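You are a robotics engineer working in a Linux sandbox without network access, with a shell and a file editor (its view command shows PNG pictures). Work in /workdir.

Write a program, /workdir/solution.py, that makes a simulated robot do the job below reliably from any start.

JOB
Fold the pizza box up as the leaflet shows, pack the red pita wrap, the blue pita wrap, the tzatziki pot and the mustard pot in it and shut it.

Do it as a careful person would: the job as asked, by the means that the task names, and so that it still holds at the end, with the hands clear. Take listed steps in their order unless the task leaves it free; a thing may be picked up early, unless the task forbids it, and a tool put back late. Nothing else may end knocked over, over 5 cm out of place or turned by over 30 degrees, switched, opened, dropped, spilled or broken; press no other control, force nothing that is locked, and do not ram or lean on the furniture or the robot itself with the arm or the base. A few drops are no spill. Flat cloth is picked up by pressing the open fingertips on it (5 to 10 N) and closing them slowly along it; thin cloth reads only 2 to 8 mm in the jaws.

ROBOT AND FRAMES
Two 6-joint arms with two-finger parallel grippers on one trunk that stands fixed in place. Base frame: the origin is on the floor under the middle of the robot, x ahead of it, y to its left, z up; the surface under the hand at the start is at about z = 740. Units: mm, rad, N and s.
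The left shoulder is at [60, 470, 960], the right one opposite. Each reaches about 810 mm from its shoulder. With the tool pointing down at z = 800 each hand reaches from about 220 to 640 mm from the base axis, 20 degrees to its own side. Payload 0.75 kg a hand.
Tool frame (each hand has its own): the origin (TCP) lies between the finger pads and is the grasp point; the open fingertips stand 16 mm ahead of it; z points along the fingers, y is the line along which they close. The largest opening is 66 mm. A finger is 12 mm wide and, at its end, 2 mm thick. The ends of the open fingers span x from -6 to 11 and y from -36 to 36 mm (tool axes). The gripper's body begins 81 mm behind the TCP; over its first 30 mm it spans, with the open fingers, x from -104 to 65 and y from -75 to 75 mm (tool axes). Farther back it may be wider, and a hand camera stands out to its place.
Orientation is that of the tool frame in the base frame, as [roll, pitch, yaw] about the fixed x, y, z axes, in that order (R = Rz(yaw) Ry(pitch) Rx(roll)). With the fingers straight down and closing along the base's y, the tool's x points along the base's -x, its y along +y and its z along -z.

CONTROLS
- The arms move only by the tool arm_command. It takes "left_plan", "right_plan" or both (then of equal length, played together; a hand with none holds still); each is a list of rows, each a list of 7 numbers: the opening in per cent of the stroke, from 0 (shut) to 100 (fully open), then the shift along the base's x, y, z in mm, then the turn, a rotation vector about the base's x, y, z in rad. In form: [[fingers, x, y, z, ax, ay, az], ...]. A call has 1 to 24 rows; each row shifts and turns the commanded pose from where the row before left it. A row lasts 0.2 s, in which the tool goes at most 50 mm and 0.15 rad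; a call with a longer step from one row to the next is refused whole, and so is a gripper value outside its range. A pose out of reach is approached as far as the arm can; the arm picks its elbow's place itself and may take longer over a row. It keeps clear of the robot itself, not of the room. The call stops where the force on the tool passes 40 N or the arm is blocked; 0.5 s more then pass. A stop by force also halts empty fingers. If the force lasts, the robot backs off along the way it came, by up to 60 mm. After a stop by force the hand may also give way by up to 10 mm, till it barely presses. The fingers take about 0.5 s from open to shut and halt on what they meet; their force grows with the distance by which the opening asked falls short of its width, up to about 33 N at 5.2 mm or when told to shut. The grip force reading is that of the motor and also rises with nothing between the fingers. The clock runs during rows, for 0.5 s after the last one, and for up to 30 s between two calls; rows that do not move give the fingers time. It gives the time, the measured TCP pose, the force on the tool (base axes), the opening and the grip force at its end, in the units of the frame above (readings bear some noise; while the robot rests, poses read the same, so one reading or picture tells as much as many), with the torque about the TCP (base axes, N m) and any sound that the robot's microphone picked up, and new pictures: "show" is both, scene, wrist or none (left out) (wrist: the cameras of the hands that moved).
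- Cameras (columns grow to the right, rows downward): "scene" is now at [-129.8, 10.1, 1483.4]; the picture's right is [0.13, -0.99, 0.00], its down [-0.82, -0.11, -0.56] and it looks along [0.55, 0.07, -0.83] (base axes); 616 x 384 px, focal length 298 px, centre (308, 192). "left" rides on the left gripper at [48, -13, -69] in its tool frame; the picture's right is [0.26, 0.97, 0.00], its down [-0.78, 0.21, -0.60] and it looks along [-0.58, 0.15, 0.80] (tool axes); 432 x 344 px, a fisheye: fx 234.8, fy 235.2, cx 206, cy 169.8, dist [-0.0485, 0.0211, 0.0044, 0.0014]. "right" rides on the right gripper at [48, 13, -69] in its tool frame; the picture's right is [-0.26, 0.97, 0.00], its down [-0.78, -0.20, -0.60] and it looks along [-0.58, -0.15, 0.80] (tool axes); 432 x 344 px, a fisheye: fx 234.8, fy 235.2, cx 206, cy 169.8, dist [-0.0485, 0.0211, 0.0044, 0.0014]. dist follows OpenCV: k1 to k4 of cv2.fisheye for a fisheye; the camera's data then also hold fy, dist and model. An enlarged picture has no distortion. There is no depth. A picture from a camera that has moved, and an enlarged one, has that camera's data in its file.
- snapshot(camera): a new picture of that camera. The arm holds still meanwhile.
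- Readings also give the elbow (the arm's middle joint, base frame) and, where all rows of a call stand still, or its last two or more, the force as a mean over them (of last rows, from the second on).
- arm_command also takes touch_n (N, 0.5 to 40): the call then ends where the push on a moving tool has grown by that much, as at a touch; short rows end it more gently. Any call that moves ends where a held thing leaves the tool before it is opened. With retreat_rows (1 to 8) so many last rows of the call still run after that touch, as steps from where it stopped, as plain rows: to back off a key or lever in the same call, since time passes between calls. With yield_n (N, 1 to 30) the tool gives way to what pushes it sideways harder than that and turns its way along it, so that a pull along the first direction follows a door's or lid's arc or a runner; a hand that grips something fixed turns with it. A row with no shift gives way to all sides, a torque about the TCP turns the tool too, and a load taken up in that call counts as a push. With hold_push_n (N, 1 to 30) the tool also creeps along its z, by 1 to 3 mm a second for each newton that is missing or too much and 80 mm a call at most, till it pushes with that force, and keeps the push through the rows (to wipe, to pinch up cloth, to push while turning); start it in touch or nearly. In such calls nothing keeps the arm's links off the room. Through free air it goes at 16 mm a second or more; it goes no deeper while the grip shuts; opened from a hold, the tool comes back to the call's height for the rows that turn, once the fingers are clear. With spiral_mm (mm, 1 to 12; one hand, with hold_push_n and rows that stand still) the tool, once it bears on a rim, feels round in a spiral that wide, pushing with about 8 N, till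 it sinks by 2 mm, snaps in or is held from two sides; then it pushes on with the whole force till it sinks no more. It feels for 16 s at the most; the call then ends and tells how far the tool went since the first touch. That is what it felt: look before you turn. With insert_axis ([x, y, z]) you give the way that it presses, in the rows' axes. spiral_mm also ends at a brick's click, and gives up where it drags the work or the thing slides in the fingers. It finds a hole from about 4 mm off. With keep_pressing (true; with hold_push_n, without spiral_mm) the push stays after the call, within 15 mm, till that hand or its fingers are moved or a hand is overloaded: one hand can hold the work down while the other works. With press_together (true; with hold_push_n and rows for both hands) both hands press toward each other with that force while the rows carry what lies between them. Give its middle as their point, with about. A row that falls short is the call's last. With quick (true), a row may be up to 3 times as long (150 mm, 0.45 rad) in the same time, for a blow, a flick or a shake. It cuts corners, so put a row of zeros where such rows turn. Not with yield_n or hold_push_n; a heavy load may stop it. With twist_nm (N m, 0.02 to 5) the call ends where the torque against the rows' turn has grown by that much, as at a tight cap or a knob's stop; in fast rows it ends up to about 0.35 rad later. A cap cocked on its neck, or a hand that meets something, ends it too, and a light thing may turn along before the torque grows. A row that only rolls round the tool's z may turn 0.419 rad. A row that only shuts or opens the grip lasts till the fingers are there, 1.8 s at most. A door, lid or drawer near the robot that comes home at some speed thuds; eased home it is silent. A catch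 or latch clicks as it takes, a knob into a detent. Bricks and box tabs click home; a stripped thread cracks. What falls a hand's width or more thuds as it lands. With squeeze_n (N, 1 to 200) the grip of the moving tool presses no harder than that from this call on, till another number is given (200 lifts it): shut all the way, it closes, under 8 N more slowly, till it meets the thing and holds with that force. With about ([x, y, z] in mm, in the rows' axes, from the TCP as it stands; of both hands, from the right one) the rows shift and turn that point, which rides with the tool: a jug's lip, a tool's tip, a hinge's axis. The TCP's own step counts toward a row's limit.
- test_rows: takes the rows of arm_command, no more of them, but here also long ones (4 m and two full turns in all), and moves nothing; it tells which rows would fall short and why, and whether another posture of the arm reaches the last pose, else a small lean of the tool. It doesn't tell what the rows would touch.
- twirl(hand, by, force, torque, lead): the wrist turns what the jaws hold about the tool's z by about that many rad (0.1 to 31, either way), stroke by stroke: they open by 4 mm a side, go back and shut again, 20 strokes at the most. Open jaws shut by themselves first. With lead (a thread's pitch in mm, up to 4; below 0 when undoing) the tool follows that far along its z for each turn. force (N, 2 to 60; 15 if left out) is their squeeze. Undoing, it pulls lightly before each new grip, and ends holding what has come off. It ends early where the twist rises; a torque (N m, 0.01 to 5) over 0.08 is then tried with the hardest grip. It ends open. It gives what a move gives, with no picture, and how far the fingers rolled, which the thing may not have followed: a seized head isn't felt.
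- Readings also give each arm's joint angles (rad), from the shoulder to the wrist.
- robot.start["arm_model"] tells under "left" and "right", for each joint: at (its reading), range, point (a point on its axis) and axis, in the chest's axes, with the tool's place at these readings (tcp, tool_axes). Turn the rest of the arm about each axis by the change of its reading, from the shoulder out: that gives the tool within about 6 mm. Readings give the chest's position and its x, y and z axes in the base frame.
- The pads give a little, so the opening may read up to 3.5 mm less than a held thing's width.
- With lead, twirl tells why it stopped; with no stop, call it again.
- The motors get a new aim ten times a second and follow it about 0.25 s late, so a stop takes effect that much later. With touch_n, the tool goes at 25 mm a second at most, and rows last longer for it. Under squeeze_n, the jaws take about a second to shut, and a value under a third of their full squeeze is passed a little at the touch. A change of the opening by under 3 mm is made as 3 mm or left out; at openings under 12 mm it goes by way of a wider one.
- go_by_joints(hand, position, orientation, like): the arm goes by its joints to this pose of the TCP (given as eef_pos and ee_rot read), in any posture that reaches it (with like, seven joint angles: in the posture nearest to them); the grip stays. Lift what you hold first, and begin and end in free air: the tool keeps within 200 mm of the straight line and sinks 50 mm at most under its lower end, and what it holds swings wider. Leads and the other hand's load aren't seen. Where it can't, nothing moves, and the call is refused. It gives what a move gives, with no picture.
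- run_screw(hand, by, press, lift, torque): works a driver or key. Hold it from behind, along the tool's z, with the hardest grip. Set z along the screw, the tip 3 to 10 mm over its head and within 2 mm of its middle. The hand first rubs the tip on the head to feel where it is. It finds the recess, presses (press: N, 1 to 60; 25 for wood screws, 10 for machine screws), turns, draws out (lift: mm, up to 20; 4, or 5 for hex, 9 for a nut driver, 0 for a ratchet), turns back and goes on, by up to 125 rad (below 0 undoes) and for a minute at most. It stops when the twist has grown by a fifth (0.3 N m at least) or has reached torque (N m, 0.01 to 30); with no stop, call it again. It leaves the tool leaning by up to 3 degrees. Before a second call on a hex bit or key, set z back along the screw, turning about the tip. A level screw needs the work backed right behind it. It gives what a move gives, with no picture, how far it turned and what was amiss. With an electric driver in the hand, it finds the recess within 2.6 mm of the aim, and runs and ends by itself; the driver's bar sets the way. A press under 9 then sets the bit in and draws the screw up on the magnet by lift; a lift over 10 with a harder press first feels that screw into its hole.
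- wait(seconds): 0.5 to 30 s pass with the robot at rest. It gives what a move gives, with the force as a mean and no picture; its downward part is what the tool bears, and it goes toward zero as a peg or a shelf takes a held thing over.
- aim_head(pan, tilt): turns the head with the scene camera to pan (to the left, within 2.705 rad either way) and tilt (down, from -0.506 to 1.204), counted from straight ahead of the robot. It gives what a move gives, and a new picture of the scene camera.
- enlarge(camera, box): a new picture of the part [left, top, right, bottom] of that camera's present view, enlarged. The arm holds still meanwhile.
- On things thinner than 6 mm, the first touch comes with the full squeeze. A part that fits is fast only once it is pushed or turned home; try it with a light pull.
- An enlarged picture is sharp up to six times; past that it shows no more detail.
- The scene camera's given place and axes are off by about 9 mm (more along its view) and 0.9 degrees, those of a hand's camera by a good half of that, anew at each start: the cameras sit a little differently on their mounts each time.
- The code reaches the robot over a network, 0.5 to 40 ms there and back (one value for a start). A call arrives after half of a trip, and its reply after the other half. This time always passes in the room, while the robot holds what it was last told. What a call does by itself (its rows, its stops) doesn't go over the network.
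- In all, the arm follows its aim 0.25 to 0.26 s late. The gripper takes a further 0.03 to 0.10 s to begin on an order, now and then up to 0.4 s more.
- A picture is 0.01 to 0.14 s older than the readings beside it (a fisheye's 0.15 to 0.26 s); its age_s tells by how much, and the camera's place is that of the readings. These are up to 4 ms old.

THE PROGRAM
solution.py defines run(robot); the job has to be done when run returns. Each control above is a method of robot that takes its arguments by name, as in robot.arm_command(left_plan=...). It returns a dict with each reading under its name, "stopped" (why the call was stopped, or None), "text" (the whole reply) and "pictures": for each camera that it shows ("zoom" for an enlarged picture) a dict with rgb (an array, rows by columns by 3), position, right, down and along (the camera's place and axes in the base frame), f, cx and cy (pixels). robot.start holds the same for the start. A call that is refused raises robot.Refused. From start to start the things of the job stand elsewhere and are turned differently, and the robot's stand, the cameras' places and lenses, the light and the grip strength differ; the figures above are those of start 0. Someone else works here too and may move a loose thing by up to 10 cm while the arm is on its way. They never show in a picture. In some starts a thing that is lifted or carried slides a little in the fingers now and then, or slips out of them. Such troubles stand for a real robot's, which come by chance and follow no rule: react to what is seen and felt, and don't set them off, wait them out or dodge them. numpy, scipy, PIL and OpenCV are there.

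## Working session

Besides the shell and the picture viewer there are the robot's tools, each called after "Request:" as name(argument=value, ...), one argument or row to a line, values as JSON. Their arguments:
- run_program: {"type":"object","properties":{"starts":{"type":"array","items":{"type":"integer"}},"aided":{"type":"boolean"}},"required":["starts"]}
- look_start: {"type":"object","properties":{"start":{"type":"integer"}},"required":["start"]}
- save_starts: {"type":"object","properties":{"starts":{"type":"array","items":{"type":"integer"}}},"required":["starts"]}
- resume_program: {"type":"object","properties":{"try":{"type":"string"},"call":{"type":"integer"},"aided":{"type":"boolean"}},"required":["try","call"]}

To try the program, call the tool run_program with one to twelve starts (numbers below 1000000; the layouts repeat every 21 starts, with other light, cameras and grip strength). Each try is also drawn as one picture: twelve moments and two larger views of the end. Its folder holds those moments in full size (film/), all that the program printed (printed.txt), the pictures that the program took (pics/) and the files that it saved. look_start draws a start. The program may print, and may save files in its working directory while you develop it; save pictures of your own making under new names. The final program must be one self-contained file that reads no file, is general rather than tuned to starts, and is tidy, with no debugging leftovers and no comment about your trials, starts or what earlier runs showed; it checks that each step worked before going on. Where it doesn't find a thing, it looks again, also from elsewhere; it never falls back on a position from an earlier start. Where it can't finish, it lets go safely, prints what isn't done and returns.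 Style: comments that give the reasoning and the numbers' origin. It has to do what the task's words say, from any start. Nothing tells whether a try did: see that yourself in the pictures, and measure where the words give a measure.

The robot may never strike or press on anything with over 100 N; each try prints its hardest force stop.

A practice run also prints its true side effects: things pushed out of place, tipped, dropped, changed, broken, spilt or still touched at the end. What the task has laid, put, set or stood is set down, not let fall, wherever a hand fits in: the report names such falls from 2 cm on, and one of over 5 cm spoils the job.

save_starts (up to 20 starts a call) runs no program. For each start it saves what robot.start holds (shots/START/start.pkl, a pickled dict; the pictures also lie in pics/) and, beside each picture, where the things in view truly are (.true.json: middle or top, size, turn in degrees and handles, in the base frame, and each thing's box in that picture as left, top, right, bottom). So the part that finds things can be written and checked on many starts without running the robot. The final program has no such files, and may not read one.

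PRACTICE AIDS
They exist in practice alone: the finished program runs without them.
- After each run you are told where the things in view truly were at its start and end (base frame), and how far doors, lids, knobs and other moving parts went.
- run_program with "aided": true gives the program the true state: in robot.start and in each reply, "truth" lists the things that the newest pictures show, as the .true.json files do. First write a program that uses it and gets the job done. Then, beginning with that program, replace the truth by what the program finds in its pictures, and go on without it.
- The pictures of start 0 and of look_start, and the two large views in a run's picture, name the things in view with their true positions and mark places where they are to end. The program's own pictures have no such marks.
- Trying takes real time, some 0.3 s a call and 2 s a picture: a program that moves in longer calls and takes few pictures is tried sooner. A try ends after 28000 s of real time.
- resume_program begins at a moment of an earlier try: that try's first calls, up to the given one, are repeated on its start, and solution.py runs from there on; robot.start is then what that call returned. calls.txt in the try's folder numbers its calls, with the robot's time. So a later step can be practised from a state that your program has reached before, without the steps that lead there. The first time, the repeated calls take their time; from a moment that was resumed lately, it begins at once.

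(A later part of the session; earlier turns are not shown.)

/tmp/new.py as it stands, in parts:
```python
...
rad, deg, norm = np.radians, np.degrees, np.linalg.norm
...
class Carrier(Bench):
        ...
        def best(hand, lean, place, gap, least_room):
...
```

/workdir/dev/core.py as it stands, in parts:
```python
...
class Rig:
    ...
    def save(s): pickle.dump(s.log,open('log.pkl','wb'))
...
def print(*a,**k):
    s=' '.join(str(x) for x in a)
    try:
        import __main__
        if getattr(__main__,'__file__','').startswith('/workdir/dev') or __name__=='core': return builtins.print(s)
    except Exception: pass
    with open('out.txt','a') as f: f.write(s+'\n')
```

```bash
cd /workdir; cat src/b_wares.py; cat src/e_bench.py
```

```text
# ------------------------------------------------------------------------------ wraps and pots

def hoops(sizes):
    """Points round a thing: for each (height, half width, half height), an ellipse about z."""
    a = np.linspace(0, 2 * np.pi, 24, endpoint=False)
    return np.vstack([np.c_[u * np.cos(a), v * np.sin(a), h + 0 * a] for h, u, v in sizes])


# The coloured part of each kind of thing, about the middle of its underside. A wrap is
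# 136 x 44 x 34 and lies along x, where 28 mm of bread stick out of its paper; a pot tapers
# from its lid, 55 across and 32 high.
WRAP = hoops([(-70, 8, 6), (-61, 18, 14), (-15, 20, 16), (25, 22, 17), (39, 22, 17)])[:, [2, 0, 1]] + UP * 17
WRAP = WRAP[(WRAP[:, 0] < 39) | (WRAP[:, 2] > 12)]      # the bread hides the rest of the paper's rim
POT_LID = hoops([(28, 27.5, 27.5), (32, 27.5, 27.5)])
POT = np.vstack([hoops([(0, 20, 20)]), POT_LID])
BREAD = vec([(x, y, 25) for x in (48, 56) for y in (-6, 6)])

# Each thing's shape, and a test of its colour on how much red outweighs green and green blue.
Thing = namedtuple('Thing', 'shape colour')
THINGS = {
    'red pita wrap': Thing(WRAP, lambda rg, gb: (rg > 0.19) & (gb < 0.1)),
    'blue pita wrap': Thing(WRAP, lambda rg, gb: (rg + gb < -0.085) & (gb < -0.03)),
    'tzatziki pot': Thing(POT, lambda rg, gb: (rg < -0.035) & (gb > 0.045)),
    'mustard pot': Thing(POT, lambda rg, gb: (gb - rg > 0.085) & (rg > -0.02) & (rg < 0.5 * gb))}


def put_at(points, place):
    """Points of a thing that stands on the table at place = (x, y, yaw), in the base frame."""
    return points @ turn(UP, place[2]).T + (place[0], place[1], TABLE)


def hues(picture):
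    r, g, b = np.moveaxis(picture.rgb, 2, 0) + 0.02
    return (r - g) / (r + g), (g - b) / (g + b)


def spot_thing(picture, state, name):
    """Rough (x, y) of the largest patch of a thing's colour on the table, or None."""
    coloured = THINGS[name].colour(*hues(picture)) & (picture.rgb.max(2) > 0.12)
    patch = table_map(picture, coloured.astype(np.float32), state, 24) > 0.5
    x, y = (MAP_CORNER + MAP_STEP * np.dstack(np.indices(patch.shape))).transpose(2, 0, 1)
    patch &= (x > 170) & (x < 790) & (y > -620) & (y < 690)     # as far as the hands reach
    # The closing joins the squares of a wrap's paper.
    count, labels = cv2.connectedComponents(cv2.morphologyEx(patch.astype(np.uint8), cv2.MORPH_CLOSE, np.ones((5, 5))))
    areas = np.bincount(labels[patch], minlength=count + 1) * MAP_STEP ** 2
    if areas.max() < 400:
        return None
    largest = labels == areas.argmax()
    return vec(x[largest].mean(), y[largest].mean())


def close_colour(picture, name, darkest):
    """Where a close picture has a thing's colour. So close to it, paler shades may count too."""
    return np.float32(THINGS[name].colour(*1.4 * vec(hues(picture))) & (picture.rgb.max(2) > darkest))


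def fit_thing(picture, state, name, near, yaws):
    """Place of a thing that stands about at near, turned about as one of yaws: where its shape
    covers most of its colour and least else. Also gives the share of it that has that colour."""
    wrap, pose, gb = THINGS[name].shape is WRAP, picture.pose(state), 1.4 * hues(picture)[1]
    coloured = cv2.blur(close_colour(picture, name, 0.1), (3, 3))

    def covered(points, place):
        hull = cv2.convexHull(np.float32(picture.project(put_at(points, place), pose)))
        return coloured[filled([hull[:, 0]], picture.size) > 0]

    def cost(place):
        # A pot's side may lie in deep shade, so its lid counts once more.
        return sum((0.35 - covered(part, place)).sum() for part in ([WRAP] if wrap else [POT, POT_LID]))

    def improved(place):
        for reach in (15, 4):
            options = {'initial_simplex': place + reach * np.eye(4, 3), 'xatol': 0.3, 'fatol': 9}
            place = minimize(cost, place, method='Nelder-Mead', options=options).x
        return place

    def merit(place):
        # Of the two ways round that a wrap may lie, the right one has brown bread at its end.
        bread = np.clip(sample(gb, picture.project(put_at(BREAD, place), pose)), 0, 0.2).mean()
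        return -cost(place) * (1 + bread)

    best = max((improved(vec(*near, yaw)) for yaw in (yaws if wrap else [0])), key=merit)
    inside = covered(THINGS[name].shape, best)
    return best, inside.sum() / max(len(inside), 1)


def fit_held(picture, state, name, points, p, R):
    """Compare a wrap in a hand at the pose p, R with its points in tool axes: by how many degrees
    it is swung about the jaws' closing line, and how many mm it lies farther out along the fingers.
    What is matched is how far its paper reaches in each direction of the picture."""
    # The black fingers mirror its colour, dimly and in specks.
    mask = np.uint8(cv2.blur(close_colour(picture, name, 0.2), (5, 5)) > 0.5)
    mask = cv2.morphologyEx(mask, cv2.MORPH_OPEN, np.ones((9, 9)))
    if not mask.any():
        return vec(60, 0)   # swung so far, the bread points at the camera and hides the paper
    labels = cv2.connectedComponents(cv2.dilate(mask, np.ones((9, 9))))[1]
    paper = np.argwhere(mask * (labels == np.bincount(labels[mask > 0]).argmax()))[:, ::-1]
    angles = rad(np.arange(0, 360, 10))
    directions, pose = vec(np.cos(angles), np.sin(angles)), picture.pose(state)
    seen = (paper @ directions).max(0)

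    def misfits(slip):
        uv = picture.project((points + slip[1:]) @ (R @ turn(EY, slip[0])).T + p, pose)
        # It seldom shifts across the pads, so a mm that way counts as a pixel.
        return np.r_[(np.clip(uv, 0, picture.size - 1) @ directions).max(0) - seen, slip[1:3]]

    bounds = (-110, -30, -10, -25), (110, 30, 10, 50)
    fits = [least_squares(misfits, vec(swing, 0, 0, 4), loss='soft_l1', f_scale=3, bounds=bounds)
            for swing in range(-90, 91, 30)]
    return min(fits, key=lambda found: found.cost).x[[0, 3]]


def to_cells(points):
    """Column and row in the table's map."""
    return ((points[:, :2] - MAP_CORNER) / MAP_STEP)[:, ::-1]


def distances(mask):
    """For each cell of a map, how many mm it lies inside the mask."""
    return cv2.distanceTransform(np.pad(mask.astype(np.uint8), 1), cv2.DIST_L2, 5)[1:-1, 1:-1] * MAP_STEP


def least(table, name, place):
    """The least value of a map under a thing."""
    return sample(table, to_cells(put_at(whole(name), place))).min()


def table_top(picture, state):
    """Map of the table, which stands square to the robot: the bounds of what is neither coloured nor dark."""
    bare = (np.abs(sum(hues(picture))) < 0.06) & (picture.rgb.mean(2) > 0.3)
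    bare = cv2.morphologyEx(table_map(picture, bare.astype(np.uint8), state), cv2.MORPH_OPEN, np.ones((15, 15)))
    return cv2.rectangle(bare, cv2.boundingRect(bare), 1, cv2.FILLED)


# ------------------------------------------------------------------------------ touching the box

def finger_points(finger, gap):
    """Points along the edges of one finger (1 or -1, its side along the tool's y) or of the shut
    pair (0), in tool axes. A finger is a wedge that widens from its tip."""
    back = np.arange(0, 60, 1.5)
    thick = 2 + 0.39 * back
    ys = (finger * gap / 2 + 0 * thick, finger * (gap / 2 + thick)) if finger else (-thick, thick)
    return np.vstack([np.c_[2 + a * (5 + 0.3 * back), y, 16 - back] for a in (-1, 0, 1) for y in ys])


def against(name, angles, spot, R, finger=0, gap=0, sink=0):
    """Where in the box frame the TCP is when a finger touches a panel's outer face, its tip over
    a spot of the flat blank, and the way that it then pushes. With sink, the spot is on the
    free edge and the finger bears on that edge, its tip so much lower."""
    panel_R, panel_t = placed(name, angles)
    points, normal = finger_points(finger, gap) @ R.T, panel_R[:, 2]
    target = panel_R @ vec(*spot, 0) + panel_t
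    p = target - R @ (TIP + EY * finger * gap / 2)
    if sink:
        p = p + R[:, 2] * min(sink, (p + points)[:, 2].min() - 3) / -R[2, 2]
        level, offsets = unit(normal * (1, 1, 0)), points + p - target
        p = p - level * (offsets[np.abs(offsets[:, 2]) < 2] @ level).max()
    flat, corners = (points + p - panel_t) @ panel_R, PANELS[name].corners
    over = ((flat[:, :2] > corners.min(0) - 0.1) & (flat[:, :2] < corners.max(0) + 0.1)).all(1)
    depth = flat[over, 2].max() if over.any() else 0
    return p - normal * (max(depth, 0) if sink else depth), normal


def on_card(R):
    """Height of the shut fingertips' middle when their lowest corner stands on flat card."""
    return CARD + 5 * abs(R[2, 0]) + 2 * abs(R[2, 1])


# Where the box's floor is to lie, and from which Y to which that matters.
Place = namedtuple('Place', 'x y ends')
# Where the box's floor lies while its tray is folded and while its lid is: there both arms
# reach all that they must with their wrists off the platform and off the leaflet.
TRAY_PLACE, LID_PLACE = Place(405, 146, (150, -150)), Place(413, 80, (100, -300))
NEAR_PLACE = Place(405, 68, (100, -100))    # as near to the right shoulder as will also do for the lid


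class Bench:
    """What all steps share: poses in the box's frame, holding and dragging it, trying again."""

    def __init__(self, robot):
        self.state = {'x': 400.0, 'y': 100.0, 'yaw': 0.0}   # about the table's middle, till it is seen
        self.arms = Arms(robot, self.state)
        self.watch = Watch(self.arms)
        self.held_at = None     # where the right hand pins the box to the table

    def aim(self, p, R, gap=0, push=NO_PUSH, point=TIP):
        """The aim that puts a point of the tool at p. All is given in the box frame."""
        box_R, origin = box_frame(self.state)
        return Aim(origin + box_R @ (vec(p) - R @ point), box_R @ R, gap, box_R @ push)

    def on(self, name, angles, spot, R, force=0, finger=0, gap=0, sink=0, off=0):
        """The aim that has a finger push on a panel (see against), or stay off it by some mm."""
        p, normal = against(name, angles, spot, R, finger, gap, sink)
        return self.aim(p - normal * off, R, gap, normal * force, point=np.zeros(3))

    def where(self, hand, point=TIP):
        """Where a point of the tool is in the box frame."""
        (p, R), (box_R, origin) = self.arms.pose(hand), box_frame(self.state)
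        return (p + R @ point - origin) @ box_R

    def angle(self, name):
        return self.state.get(name, 0)

    def tipped(self):
        """Whether the tray stands on its back wall."""
        return self.angle('tray') > 45

    def tallest(self):
        return max(face[1][:, 2].max() for face in faces(self.state, UP).values()) - TABLE

    def reach(self, height=130, **goals):
        """Bring hands down to goals on the box, each given as a function. A loose box may be moved
        while they are on their way, so it is looked at again before they come down."""
        first = {hand: goal() for hand, goal in goals.items()}
        self.arms.cross(first, height)
        if self.held_at is None:
            self.watch.look()
            if any(norm(goal().p - first[hand].p) > 15 for hand, goal in goals.items()):
                raise Setback('the box was moved')
        self.arms.descend({hand: goal() for hand, goal in goals.items()})

    def hold(self, spot, flipped=False):
        """Pin the box down with the right fingertips, leaning out of the left hand's way."""
        if self.held_at == spot:
            return
        self.let_go()
        R = leaning((0.3, 0.95), 32) @ turn(UP, 180) if flipped else leaning((0.3, 0.95), 35)
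        self.reach(right=lambda: self.aim((*spot, 12), R))
        # 24 N is as hard as it can press without the joints' friction tripping the 40 N stop.
        self.arms.go('right', *(self.aim((*spot, on_card(R)), R, 0, -UP * force) for force in (0, 24, 24)), step=6)
        self.held_at = spot
        self.watch.look()

    def let_go(self):
        if self.held_at not in (None, 'left'):
            self.held_at = None
            self.arms.lift('right', 30)

    def errand(self, spot, place):
        """How far, and which way, a spot of the box has to go for the box to lie square at a place."""
        R, origin = box_frame(self.state)
        return vec(place.x, place.y, TABLE) + spot - origin - R @ spot

    def off_place(self, place):
        return max(norm(self.errand(EY * y, place)) for y in place.ends)

    def drag(self, place):
        """Slide the box to a place, a fingertip on its floor and one on its lid. The pads grip the
        card little better than the card grips the table and so slip, which the camera makes up for."""
        arms, spots = self.arms, {'left': [(0, 30), (0, -20)], 'right': [(30, -250), (0, -320), (70, -220)]}

        def at(spot, R, dz):
            return self.aim((*spot, on_card(R) + dz), box_frame(self.state)[0].T @ R)

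        def ease(hand, spot, R):
            low, way = at(spot, R, 0).p, self.errand(vec(*spot, 0), place)
            free = min(min(slack(hand, p, R), surroundings(p, R)[0] / 100)
                       for p in (low, low + 120 * UP, low + 1.25 * way, low + way + 120 * UP))
            # A finger that leans into its way digs in.
            return min(free, 0.12) - 0.15 * max(R[:, 2] @ unit(way), 0) + 0.1 * -R[2, 2]

        tools = {hand: [leaning((ahead, -0.8 * SIDE[hand]), tilt) for tilt in (0, 10, 20, 30) for ahead in (0.6, 0)]
                 for hand in SIDE}
        touch = {hand: max(product(spots[hand], tools[hand]), key=lambda entry: ease(hand, *entry)) for hand in SIDE}
        self.reach(left=lambda: at(*touch['left'], 10), right=lambda: at(*touch['right'], 10))
        arms.move({hand: [at(*touch[hand], -1), Aim(push=-11 * UP), Aim()] for hand in SIDE}, step=4)
        for hand in SIDE:
            arms.aim[hand] = arms.aim[hand]._replace(p=arms.pose(hand)[0])
        note(arms, 'drag', *[(self.where(h), touch[h][1][:, 2]) for h in SIDE])  #D
        for _ in range(9):
            ways = {hand: self.errand(self.where(hand) * (1, 1, 0), place) for hand in SIDE}
            longest = max(map(norm, ways.values()))
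            share = 45 / max(longest, 45)
            if longest < 5 or any(slack(hand, arms.aim[hand].p + share * way, arms.aim[hand].R) < -0.05
                                  or norm(self.where(hand)[:2] - touch[hand][0]) > 40 for hand, way in ways.items()):
                break
            # Short legs keep the tips near their arcs while the box turns. Each also pushes
            # along its way with what the table's friction takes.
            arms.move({hand: [Aim(push=6 * way / longest - 11 * UP), Aim(arms.aim[hand].p + share * way), Aim()]
                       for hand, way in ways.items()}, step=7)
            note(arms, ' leg', *[(ways[h][:2], arms.lag(h), vec(arms.reply[h + '_wrist_force'])) for h in SIDE])  #D
            self.state.update(zip(('x', 'y', 'yaw'), (1 - 0.8 * share) * values(self.state, ('x', 'y', 'yaw'))
                                  + 0.8 * share * vec(place.x, place.y, 0)))
            self.watch.look()
        arms.move({hand: [Aim(arms.pose(hand)[0] + UP * dz, push=NO_PUSH) for dz in (2, 30)] for hand in SIDE}, step=12)
        arms.park(*SIDE)
        self.watch.look()

    def on_wall(self, gap, rise=0):
        """The left fingers either side of the folded tray's front wall."""
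        return self.aim((0, 103.2, 38 + rise), tool((0, 1)), gap, point=np.zeros(3))

    def grip_wall(self):
        self.reach(left=lambda: self.on_wall(30, 36))
        self.arms.go('left', self.on_wall(30), step=6)
        self.arms.go('left', *[self.on_wall(0)] * 6, squeeze_n=25)
        self.held_at = 'left'
        note(self.arms, f'wall grip {self.arms.gap("left")}')  #D
        # The doubled wall reads 8 or 9 mm.
        if not 5 < self.arms.gap('left') < 14:
            raise Setback('the front wall is not in the hand')
        self.watch.look()

    def release_wall(self):
        arms = self.arms
        arms.go('left', *[Aim(gap=30, push=NO_PUSH)] * 3, Aim(arms.aim['left'].p + 46 * UP), step=10, squeeze_n=200)
        self.held_at = None
        arms.park('left')

    def shift_tray(self, place):
        """Slide the folded box to a place by its front wall."""
        self.grip_wall()
        self.state.update(x=place.x, y=place.y, yaw=0.0)
        self.arms.go('left', self.on_wall(0), Aim(), step=5, swing=0.02)
        self.release_wall()
        self.watch.look()

    def withdraw(self, *hands):
        """Let go, draw the fingers back along themselves and park."""
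        if ('left' if self.held_at == 'left' else 'right') in hands:
            self.held_at = None
        for hand in hands:
            aim = self.arms.aim[hand]
            if aim.p[2] < TABLE + 120 or aim.push.any():
                opening = [Aim(gap=self.arms.gap(hand) + 12)] * 3 * bool(self.arms.gap(hand) > aim.gap + 2)
                self.arms.go(hand, Aim(push=NO_PUSH), *opening, Aim(aim.p - aim.R[:, 2] * 70), step=10, squeeze_n=200)
        self.arms.park(*hands, height=130 if self.tipped() else max(130, self.tallest() + 45))

    def recover(self):
        self.withdraw(*SIDE)

    def insist(self, what, step, *arguments, tries=8):
        """Do a step, which checks its own result, again till it has worked. Tells whether it has."""
        for attempt in range(tries):
            try:
                if attempt:
                    self.recover()
                note(self.arms, '==', what); mark(self, what)  #D
                step(*arguments)
                return True
            except Exception as setback:    # also one not foreseen must not leave a hand in the box
                print(f'{what}: {setback}')
                note(self.arms, 'SETBACK', what, str(setback)[:200] if isinstance(setback, Setback) else __import__('traceback').format_exc())  #D
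        return False
```

```bash
cd /workdir; cat src/d_watch.py; cat src/z_debug.py; cat dev/pics.py; ls; ls tries 2>/dev/null | tail -20
```

```text
# ------------------------------------------------------------------------------ watching

# Pans and tilts from which the scene camera has the whole table in view.
HEAD_AIMS = (0.08, 0.95), (0.16, 0.9), (0, 1)


class Watch:
    """Keeps the state up to date with the cameras."""

    def __init__(self, arms):
        self.arms, self.state = arms, arms.state
        self.loose = {}     # for each crease that may have moved, by about how much
        self.scene = self.white = None
        self.hand_white, self.turns = {}, 0

    def turn_head(self):
        """Turn to the next of the head's aims."""
        pan, tilt = HEAD_AIMS[self.turns % len(HEAD_AIMS)]
        self.turns += 1
        self.scene = Picture('scene', self.arms.call('aim_head', pan=pan, tilt=tilt)['pictures']['scene'])
        self.white = table_white(self.scene, self.state)

    def enlarged(self, points, margin):
        """A picture of the part of the scene that holds the points, with a margin in mm."""
        around = vec(points)[:, None] + margin * vec([1, 1, 0], [1, -1, 0], [-1, 1, 0], [-1, -1, 0])
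        uv = self.scene.project(around.reshape(-1, 3), self.scene.pose(self.state))
        size = self.scene.size
        half = size / 2 * np.clip((np.ptp(uv, axis=0) / size).max(), 1 / 6, 1)     # sharp up to six times
        middle = np.clip((uv.min(0) + uv.max(0)) / 2, half, size - half)
        reply = self.arms.call('enlarge', camera='scene', box=[int(v) for v in (*(middle - half), *(middle + half))])
        return Picture('scene', reply['pictures']['zoom']).balance(self.white)

    def from_hand(self, hand):
        picture = Picture(hand, self.arms.call('snapshot', camera=hand)['pictures'][hand], self.arms.reply)
        return picture.balance(self.hand_white[hand]) if hand in self.hand_white else picture

    def table(self):
        return self.enlarged([(x, y, TABLE) for x in (200, 760) for y in (-560, 660)], 0)

    def other_views(self):
        """More pictures of the table: its quarters enlarged, then through the hands' cameras."""
        for x, y in product((320, 620), (-280, 360)):
            yield self.enlarged([(x, y, TABLE)], 330)
        for hand, x, y in product(SIDE, (330, 470), (450, 150)):
            self.arms.cross({hand: Aim(vec(x, y * SIDE[hand], TABLE + 220), tool((0, 1)))}, 220)
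            self.arms.wait(0.5)
            picture = self.from_hand(hand)
            self.arms.park(hand, height=220)
            yield picture

    def box_picture(self, state):
        return self.enlarged(np.vstack([face[1] for face in faces(state, UP).values()]), 35)

    def follow(self, state, creases):
        """Fit the box from a first guess to a new picture, after reading off the creases named, each
        from its candidate angles. Keeps the result, and says so, only if most of the outline fits."""
        picture, spread = self.box_picture(state), {'x': 8, 'y': 8, 'yaw': 2, **self.loose}
        state, (share,) = fit([picture], state, spread, (16, 10, 6, 4, 3, 3))
        if creases:
            for name in 2 * list(creases):
                state[name] = crease_angle(picture, state, name, creases[name])
            state, (share,) = fit([picture], state, spread, (10, 6, 4, 3, 3))
        if share > 0.64:
            self.state.update(state)
        report(self, share, creases)  #D
        return share > 0.64

    def look(self, creases=()):
        """Bring the box's place up to date. If it is not where it was, search the whole table."""
        if not self.follow(self.state, creases):
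            found = search_box(self.table(), self.state, self.state['yaw'] + np.arange(-40, 41, 4))
            if not self.follow(found, creases):
                raise Setback('the box is not to be seen as expected')

    def survey_poses(self, hand, count=14):
        """Poses over the hand's part of the table, leaning and rolled every way so that each
        joint's offset shows, from which its camera sees much of the blank's outline."""
        start = self.arms.robot.start
        camera = Picture(hand, start['pictures'][hand], start)
        outline = np.vstack([points for name, (_, points, _) in faces(self.state, UP).items()
                             if name.endswith(('side', 'ear', 'wing', 'flap', 'inner wall'))])
        draw, poses = np.random.default_rng(0).uniform, []
        for roll in np.linspace(-110, 110, count):
            best = (0,)
            for _ in range(60):
                p = vec(draw(290, 540), draw(-20, 330) if hand == 'left' else draw(-300, 60), TABLE + draw(90, 190))
                out = unit((p - SHOULDER[hand]) * (1, 1, 0))
                across = np.cross(UP, out)
                R = axes(out * draw(-0.1, 0.8) + across * draw(-0.5, 0.5) - UP, across) @ turn(UP, roll)
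                if min(slack(hand, p + UP * dz, R) for dz in (0, 40)) > 0.1 and min(surroundings(p, R)) > 0:
                    camera.joints = inverse(hand, p, R)
                    uv = camera.project(outline, camera.pose({}))
                    # The fingers hide most of the picture's lower half.
                    best = max(best, (draw(0.6, 1) * (camera.shows(uv, 15) & (uv[:, 1] < 200)).sum(), p, R),
                               key=lambda entry: entry[0])
            if best[0]:
                poses.append(Aim(*best[1:], STROKE))
        return poses

    def survey(self):
        """Calibrate cameras and arms on the flat blank. It has to lie still meanwhile."""
        self.state.update(search_box(self.table(), self.state, range(-180, 180, 4)))
        arms, scene, views = self.arms, [self.box_picture(self.state)], []
        self.state.update(fit(scene, self.state, {'x': 10, 'y': 10, 'yaw': 3}, (25, 16, 10))[0])
        for hand in SIDE:
            pictures = []
            for pose in self.survey_poses(hand):
                arms.cross({hand: pose}, 130)
                arms.go(hand, pose, Aim(), Aim())
                pictures.append(self.from_hand(hand))
            arms.park(hand)
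            self.hand_white[hand] = hand_white(pictures, self.state)
            views += [picture.balance(self.hand_white[hand]) for picture in pictures]
        scene.append(self.box_picture(self.state))
        state, shares = calibrate(scene, views, self.state)
        note(arms, 'survey', vec(shares).round(1), *[deg(values(state, OFFSET[h])) for h in SIDE])  #D
        if min(shares[:2]) < 0.6 or np.percentile(shares[2:], 25) < 0.5:
            raise Setback('the pictures of the blank do not agree')
        self.state.update(state)
        for hand in SIDE:
            arms.aim[hand] = Aim(*arms.pose(hand), *arms.aim[hand][2:])


import pickle as _pickle
np.set_printoptions(precision=1, suppress=True, linewidth=200)
_LOG, _TRUTH = [], {}
def _short(n): return ''.join(w[0] for w in n.split()[:-1]).upper() + n.split()[-1]
def _out(*a):
    with open('out.txt', 'a') as f: f.write(' '.join(f'{x:.1f}' if isinstance(x, float) else str(x) for x in a) + '\n')
def record(arms, control, arguments, reply):
    slim = {k: v for k, v in reply.items() if k != 'text'}
    _LOG.append(dict(name=control, kw=arguments, r=slim, t=arms.reply['time_s'], aim={h: tuple(a) for h, a in arms.aim.items()}, state=dict(arms.state)))
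    for x in reply.get('truth') or []:
        n = x['name'].replace('pizza box ', '').replace('left', 'far').replace('right', 'near').replace('lid wing', 'wing')
        _TRUTH[n] = dict(x, i=len(_LOG))
    if reply.get('heard'): note(arms, 'HEARD', reply['heard'])
    if reply.get('stopped'): note(arms, 'STOP', reply['stopped'][:150])
def note(arms, *a, quiet=False):
    if not (quiet and len(a) == 1): _out(f"#{len(_LOG)} {arms.reply['time_s']:.0f}s", *a)
def report(watch, share, creases):
    s = watch.state; b = _TRUTH.get('pizza box'); fresh = {n: x for n, x in _TRUTH.items() if x['i'] == len(_LOG)}
    e = vec(s['x'] - b['centre'][0], s['y'] - b['centre'][1], s['yaw'] - b['yaw'] % 360 + 180) if 'pizza box' in fresh and b['tilt'] < 5 else ''
    t = lambda n: f"/{fresh[n]['now']:.0f}" if n in fresh else ''
    note(watch.arms, ' look' + '!' * bool(creases), vec(s['x'], s['y'], s['yaw']), f'q={share:.2f}', e,
         *[f"{_short(n)}={s.get(n, 0):.0f}{t(n)}" for n in CREASES + ['tray'] if n in creases or (n in fresh and abs(fresh[n]['now'] - s.get(n, 0) - s.get('tray', 0) * (n == 'back wall')) > 9)])
def dump(): _pickle.dump(_LOG, open('log.pkl', 'wb'))
def truth_of(name, place):
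    t = _TRUTH.get(name)
    if not t or place is None: return ''
    return f"err {place[:2] - t['centre'][:2]} {(place[2] - t['yaw']) % 180 - 90 if 'wrap' in name else 0:.0f} z={t['centre'][2]} tilt={t['tilt']}"
def angles(arms, tag=''):
    note(arms, ' ', tag, *[f"{_short(n)}={x['now']:.0f}" for n, x in _TRUTH.items() if x['i'] == len(_LOG) and abs(x.get('now', 0)) > 4])
def peek(job, name):
    if not job.arms.robot.start.get('truth'): return ''
    job.watch.box_picture(job.state)
    return ' '.join(f"{_short(n)}={x['now']:.0f}" for n, x in _TRUTH.items() if x['i'] == len(_LOG) and 'now' in x and (n == name or (not name and abs(x['now']) > 4)))
def wrist_check(job, hand):
    s, (q,) = fit([job.watch.from_hand(hand)], job.state, {'x': 4, 'y': 4, 'yaw': 0.5}, (25, 16, 10, 6, 4))
    return f"wrist={values(s, ('x', 'y', 'yaw')) - values(job.state, ('x', 'y', 'yaw'))} q={q:.1f}"
RESUME, UNTIL, FROM, _MARKS, _AT = None, None, None, {}, {}
def mark(job, what):
    robot, job.arms.robot = job.arms.robot, None
    reply, job.arms.reply = job.arms.reply, {k: v for k, v in job.arms.reply.items() if k != 'pictures'}
    scene = job.watch.scene; job.watch.scene = None
    if scene: _MARKS['scene'] = scene.data
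    if what in [s[0] for s in steps(job)]: _AT['step'] = what
    _MARKS[len(_LOG)] = _pickle.dumps(_plain((_AT['step'], what, {k: v for k, v in vars(job).items() if k not in ('arms', 'watch')}, vars(job.arms), {k: v for k, v in vars(job.watch).items() if k != 'arms'})))
    job.arms.robot, job.arms.reply, job.watch.scene = robot, reply, scene
    if what not in [s[0] for s in steps(job)]: note(job.arms, 'MARK', what)
    _pickle.dump(_MARKS, open('marks.pkl', 'wb'))
def _plain(x):
    if isinstance(x, Aim): return ('AIM', *x)
    if isinstance(x, dict): return {k: _plain(v) for k, v in x.items()}
    if isinstance(x, tuple): return tuple(_plain(v) for v in x)
    return x
def _typed(x):
    if isinstance(x, tuple) and len(x) == 5 and isinstance(x[0], str) and x[0] == 'AIM': return Aim(*x[1:])
    if isinstance(x, dict): return {k: _typed(v) for k, v in x.items()}
    if isinstance(x, tuple): return tuple(_typed(v) for v in x)
    return x
def resumed(job):
    if RESUME:
        folder, n = RESUME; M = _pickle.load(open(f'/workdir/runs/{folder}/marks.pkl', 'rb')); robot = job.arms.robot
        _AT['step'], _AT['what'], a, b, c = _typed(_pickle.loads(M[n]))
        vars(job).update(a); vars(job.arms).update(b); vars(job.watch).update(c)
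        job.arms.robot = robot; job.arms.state = job.watch.state = job.state; job.watch.scene = Picture('scene', M['scene'])
        _LOG.extend([None] * n)
        if 'tipped' in job.state: job.state['tray'] = job.state.pop('tipped'); job.watch.loose.pop('tipped', 0)
        if FROM: _AT['step'] = _AT['what'] = FROM
    return job
def rest(todo):
    names = [s[0] for s in todo]
    todo = todo[names.index(_AT['step']) if RESUME else 0:names.index(UNTIL) + 1 if UNTIL else None]
    if RESUME and _AT['what'] != _AT['step']: todo[0] = (todo[0][0], getattr(todo[0][1].__self__, _AT['what']))
    return todo
def held_truth(arms, name, hand):
    t = _TRUTH.get(name)
    if not t or t['i'] != len(_LOG): return ''
    p, R = arms.pose(hand)
    return f"in={(vec(t['centre']) - p) @ R} tilt={t['tilt']} z={t['foot_top_z']}"
"""pics.py run start cols name... : montage of a run's saved pictures"""
import sys, glob
from PIL import Image, ImageDraw
r, s, cols = map(int, sys.argv[1:4]); W, H = 420, 280
names = sys.argv[4:]; out = Image.new('RGB', (W*cols, H*-(-len(names)//cols)))
for i, n in enumerate(names):
    f = glob.glob(f'/workdir/runs/{r:03d}_start{s}/pics/{n}_*.png')[0]
    im = Image.open(f).convert('RGB'); im.thumbnail((W, H)); ImageDraw.Draw(im).text((4, 4), n, fill='yellow')
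    out.paste(im, (W*(i % cols), H*(i//cols)))
out.save('/workdir/v/a.png')
__pycache__
dev
pics
runs
shots
solution.py
src
start0
v
```

```bash
cd /workdir; cat > dev/pics2.py <<'EOF'
"""pics2.py cols run:start:num ... : montage across runs"""
import sys, glob
from PIL import Image, ImageDraw
cols = int(sys.argv[1]); W, H = 320, 255
names = sys.argv[2:]; out = Image.new('RGB', (W*cols, H*-(-len(names)//cols)))
for i, n in enumerate(names):
    r, s, k = n.split(':')
    f = glob.glob(f'/workdir/runs/{int(r):03d}_start{s}/pics/{k}_*.png')[0]
    im = Image.open(f).convert('RGB'); im.thumbnail((W, H)); ImageDraw.Draw(im).text((4, 4), n, fill='yellow')
    out.paste(im, (W*(i % cols), H*(i//cols)))
out.save('/workdir/v/a.png')
EOF
python dev/pics2.py 4 96:134:771 96:134:773 96:134:794 96:134:796 96:130:809 96:130:811 96:128:639 96:128:641 96:128:664 96:128:667 96:134:886 96:134:888; ls runs/096_start134/pics | sed -n 1,5p; ls runs/096_start134/pics | wc -l; ls runs/096_start134; cat runs/096_start134/pics/771*.json; sed -n 1,60p src/b_vision.py
```

```text
000_left.json
000_left.png
000_right.json
000_right.png
000_scene.json
432
calls.txt
film
film.png
pics
printed.txt
solution.py
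{"position": [406.3, -397.9, 807.7], "right": [-0.2066, -0.9596, 0.1908], "down": [-0.4876, 0.27, 0.8302], "along": [-0.8483, 0.0785, -0.5237], "f": 234.8, "cx": 206.0, "cy": 169.8, "fy": 235.2, "dist": [-0.0485, 0.0211, 0.0044, 0.0014], "model": "fisheye", "age_s": 0.208}

# ------------------------------------------------------------------------------ seeing
#
# All that is estimated lives in one dictionary, the state: the box's x, y and yaw, the angle
# of each crease, the error of each camera's mount and the offset of each joint's reading.

MOUNT = {camera: [(camera, 'mount', i) for i in range(6)] for camera in ('scene', *SIDE)}
OFFSET = {hand: [(hand, 'joint', i) for i in range(6)] for hand in SIDE}
CARD_COLOUR = vec(0.77, 0.64, 0.49)     # of the card, with the white table as 1


def values(state, keys):
    return vec([state.get(key, 0.0) for key in keys])


def sample(image, uv):
    return map_coordinates(image, [uv[..., 1], uv[..., 0]], order=1, mode='nearest')


class Picture:
    """A picture with its camera's model."""

    def __init__(self, camera, data, reply=None):
        self.camera, self.data = camera, data
        self.position = vec(data['position'])
        self.axes = vec(data['right'], data['down'], data['along']).T
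        self.size = vec(data['rgb'].shape[1::-1])
        if camera in SIDE:
            p, R = read_pose(reply, camera)
            self.joints = inverse(camera, p, R)
            self.position, self.axes = R.T @ (self.position - p), R.T @ self.axes

    def pose(self, state):
        """Place and axes of the camera, corrected by the state."""
        p, R = self.position, self.axes
        if self.camera in SIDE:
            tcp, hand = forward(self.camera, self.joints + values(state, OFFSET[self.camera]))
            p, R = tcp + hand @ p, hand @ R
        error = values(state, MOUNT[self.camera])
        return p + R @ error[:3], R @ rot(error[3:])

    def project(self, points, pose):
        c, d = self.data, (points - pose[0]) @ pose[1]
        if c.get('model') == 'fisheye':
            r = np.hypot(d[..., 0], d[..., 1]) + 1e-9
            angle = np.minimum(np.arctan2(r, d[..., 2]), 1.7)
            scale = angle * np.polyval([*c['dist'][::-1], 1], angle ** 2) / r
        else:
            scale = 1 / d[..., 2]
        return d[..., :2] * scale[..., None] * (c['f'], c.get('fy', c['f'])) + (c['cx'], c['cy'])

    def shows(self, uv, margin=4):
        return ((uv > margin) & (uv < self.size - 1 - margin)).all(-1)

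    def colours_at(self, points, state):
        uv = self.project(points, self.pose(state))
        u, v = uv[self.shows(uv)].astype(int).T
        return self.data['rgb'][v, u].astype(float)
```

View /workdir/v/a.png

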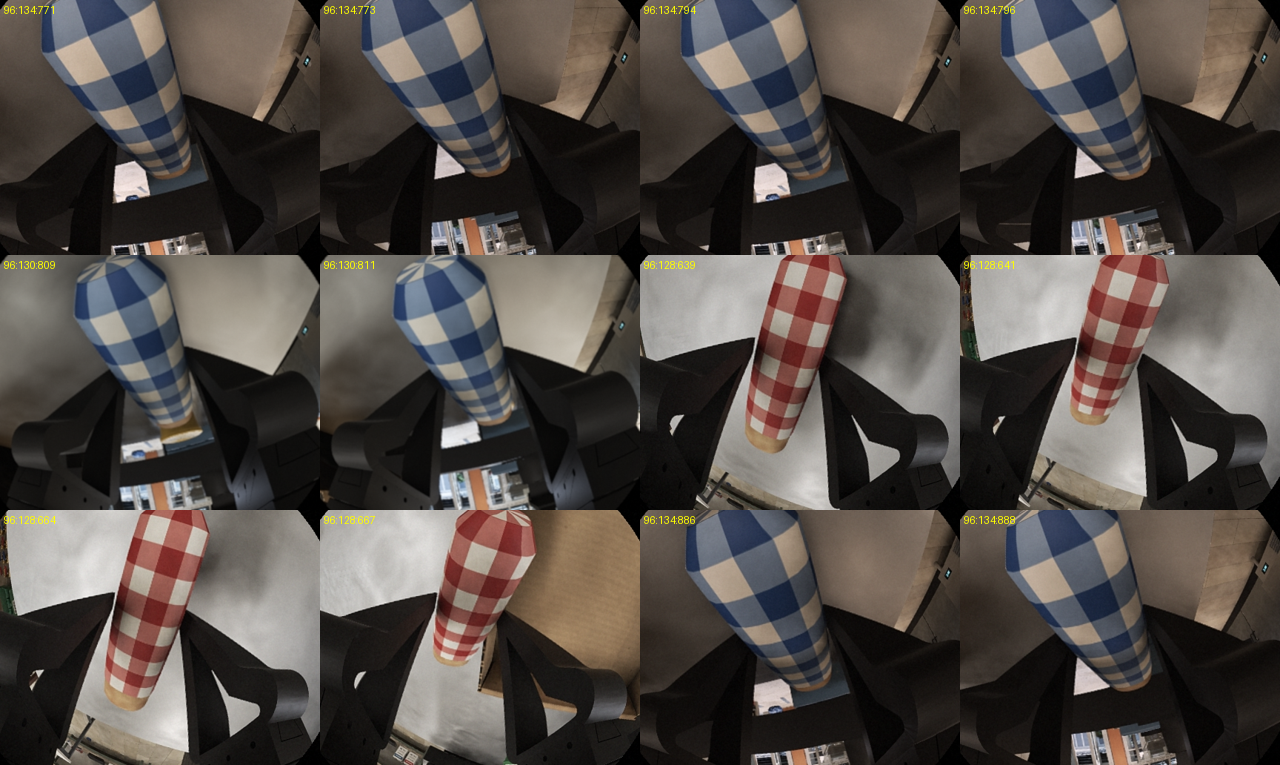

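```bash
cd /workdir; sed -n '768,776p' runs/096_start134/calls.txt | cut -c1-220; sed -n 60,85p src/b_vision.py; ls runs | tail -42 | tr '\n' ' '
```

```text
768 1325.0 s arm_command
769 1325.9 s arm_command
770 1327.0 s arm_command
771 1327.0 s snapshot
772 1328.3 s arm_command
773 1329.7 s arm_command
774 1331.0 s arm_command
775 1331.7 s arm_command
776 1333.0 s arm_command

    def balance(self, white):
        """Work out what the fits go by, given this camera's colour of the table."""
        self.rgb = cv2.GaussianBlur(self.data['rgb'] / white, (0, 0), 0.7).astype(np.float32)
        r, g, b = np.moveaxis(self.rgb, 2, 0)
        self.light = light = self.rgb.mean(2)
        # Red less blue blurs linearly, so it places edges. Its share of the light tells card from
        # table; in the shade both are browner, from the light that the card throws back.
        self.brown = (r - b) / (CARD_COLOUR[0] - CARD_COLOUR[2])
        share = (r - b) / (r + b + 0.03)
        self.card = np.clip(0.5 + (share - np.interp(light, (0.15, 0.4), (0.225, 0.145))) / 0.07, 0, 1)
        # Nothing can be said of what lies behind the robot. It is as black as a deep shadow,
        # but reaches into the picture from outside.
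        black = (light < 0.13) | ((light < 0.27) & (share < 0.15))
        black = cv2.morphologyEx(black.astype(np.uint8), cv2.MORPH_OPEN, np.ones((4, 4)))
        _, parts = cv2.connectedComponents(np.pad(cv2.dilate(black, np.ones((7, 7))), 1, constant_values=1))
        self.hidden = (parts[1:-1, 1:-1] == parts[0, 0]).astype(np.float32)
        # The flutes make a cut edge look dashed, also in front of other card.
        log = np.log(light + 0.05)
        self.dashes = cv2.GaussianBlur(np.abs(log - cv2.medianBlur(log, 5)), (0, 0), 1)
        return self


def panel_frames(state, names=PANELS):
    R0, t0 = box_frame(state)
    return {name: (R0 @ R, R0 @ t + t0) for name in names for R, t in [placed(name, state)]}
088_start113 088_start114 089_start105 089_start106 089_start108 089_start114 090_start106 090_start114 091_start106 091_start108 091_start114 092_start106 092_start108 092_start114 093_start115 093_start116 093_start117 093_start118 093_start119 093_start120 093_start121 093_start122 093_start123 093_start124 094_start116 094_start121 095_start106 095_start108 095_start114 095_start116 095_start119 095_start121 096_start125 096_start126 096_start127 096_start128 096_start129 096_start130 096_start131 096_start132 096_start133 096_start134 
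```

```bash
cd /workdir; cat > dev/still.py <<'EOF'
import glob, re, sys, numpy as np, cv2
from PIL import Image
def load(f): return np.array(Image.open(f).convert('RGB'))
def hue(rgb):
    x = cv2.GaussianBlur(rgb.astype(np.float32) / 160, (0, 0), 0.7) + 0.02
    r, g, b = np.moveaxis(x, 2, 0); return (r - g) / (r + g), (g - b) / (g + b), x.max(2)
def paper(rgb):
    rg, gb, mx = hue(rgb); best = None
    for m in ((1.4 * rg > 0.25) & (1.4 * gb < 0.12), (1.4 * (rg + gb) < -0.085) & (1.4 * gb < -0.03)):
        m = np.uint8(cv2.blur(np.float32(m & (mx > 0.2)), (5, 5)) > 0.5)
        m = cv2.morphologyEx(m, cv2.MORPH_OPEN, np.ones((9, 9)))
        if not m.any(): continue
        lab = cv2.connectedComponents(cv2.dilate(m, np.ones((9, 9))))[1]
        m = (m * (lab == np.bincount(lab[m > 0]).argmax())) > 0
        if best is None or m.sum() > best.sum(): best = m
    return best
rows = []
for d in sorted(glob.glob('runs/09[36]_start*') + glob.glob('runs/095_start*')):
    t = {int(l.split()[0]): float(l.split()[1]) for l in open(d + '/calls.txt') if l[0].isdigit()}
    pics = sorted((int(re.search(r'/(\d+)_', f.split('pics')[1])[1]), f) for f in glob.glob(d + '/pics/*_left.png') + glob.glob(d + '/pics/*_right.png'))
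    pics = [p for p in pics if p[0] > 0]
    first = None
    for (n0, f0), (n1, f1) in zip(pics, pics[1:]):
        if n1 - n0 == 2 and f0[-8:] == f1[-8:] and (first is None or n0 > first[0] + 14):
            a = load(f0); m = paper(a)
            if m is not None and m.sum() > 5000: first = n0, f0, a, m
        if first and n1 > first[0] and n1 - first[0] <= 16 and f1[-8:] == first[1][-8:]:
            a, m, b = first[2], first[3], load(f1)
            flow = cv2.DISOpticalFlow_create(cv2.DISOPTICAL_FLOW_PRESET_MEDIUM).calc(cv2.cvtColor(a, cv2.COLOR_RGB2GRAY), cv2.cvtColor(b, cv2.COLOR_RGB2GRAY), None)
            hull = np.zeros(m.shape, np.uint8); cv2.fillConvexPoly(hull, cv2.convexHull(np.argwhere(m)[:, ::-1].astype(np.int32)), 1)
            ha, hb = sum(hue(a)[:2]), sum(hue(b)[:2])
            c = np.corrcoef(ha[hull > 0], hb[hull > 0])[0, 1]
            rows.append((np.median(np.linalg.norm(flow[m], axis=1)), c, f'{int(d[5:8])}:{d[14:]}:{first[0]:03d}/{n1:03d}'))
rows.sort()
print(len(rows), np.histogram([r[0] for r in rows], [0, 1, 2, 3, 4, 6, 8, 12, 20, 999])[0])
print('low corr with small flow:', [(round(r[0], 1), round(r[1], 2), r[2]) for r in rows if r[0] < 3 and r[1] < 0.85][:12])
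for r in rows:
    if r[0] >= 3: print(f'{r[0]:.1f} {r[1]:.2f} {r[2]}', end=' | ')
EOF
python dev/still.py
```

```text
246 [137  45   3   9   7   4   7  10  24]
low corr with small flow: []
3.1 0.90 96:130:809/811 | 3.1 0.90 96:130:809/813 | 3.2 0.83 95:106:789/800 | 3.3 0.84 96:125:718/723 | 3.3 0.85 96:125:718/729 | 3.3 0.92 96:126:712/714 | 3.3 0.82 95:106:789/794 | 3.4 0.85 95:116:807/818 | 3.9 0.87 96:126:712/719 | 4.4 0.87 96:126:712/725 | 5.5 0.87 96:134:771/775 | 5.6 0.80 93:117:644/648 | 5.7 0.87 96:134:771/773 | 5.8 0.80 93:117:644/654 | 6.0 0.77 93:116:779/781 | 6.0 0.84 95:121:940/942 | 6.6 0.81 95:121:940/945 | 6.9 0.81 95:121:940/951 | 7.1 0.79 96:134:718/720 | 7.4 0.79 96:134:718/722 | 9.2 0.55 93:116:779/790 | 9.3 0.55 93:116:779/783 | 9.6 0.32 95:119:131/141 | 9.8 0.32 95:119:131/136 | 10.0 0.43 96:128:662/675 | 10.0 0.91 96:129:679/681 | 10.2 0.36 95:119:880/891 | 12.8 0.93 96:129:658/660 | 12.9 0.35 96:128:639/641 | 13.5 0.93 96:129:658/662 | 13.8 0.30 96:128:639/643 | 14.9 0.04 96:129:658/672 | 17.4 0.33 96:128:806/808 | 18.2 0.34 96:128:768/770 | 18.7 0.37 96:128:732/734 | 19.5 0.00 93:124:714/727 | 19.9 -0.01 96:130:854/859 | 20.5 -0.09 96:128:709/723 | 20.5 0.30 96:128:768/775 | 20.5 0.24 96:128:806/813 | 20.7 0.26 96:128:842/844 | 20.8 0.26 96:128:709/711 | 21.4 0.26 96:128:732/739 | 21.4 -0.05 96:125:160/174 | 22.1 -0.15 96:128:662/667 | 24.4 0.11 96:128:709/713 | 25.0 0.09 96:128:842/849 | 26.7 0.04 96:128:639/654 | 27.1 0.12 96:130:832/848 | 27.6 0.08 96:128:617/630 | 27.9 0.01 96:130:854/866 | 29.4 -0.04 93:122:142/157 | 34.3 0.10 96:134:840/856 | 34.4 0.23 96:134:886/902 | 41.5 0.12 96:134:771/787 | 43.2 0.16 96:134:863/879 | 43.7 0.20 96:134:817/833 | 45.4 0.12 96:134:911/925 | 46.8 -0.14 96:134:718/732 | 55.6 0.24 96:129:679/684 | 65.6 -0.28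 96:129:679/690 | 
```

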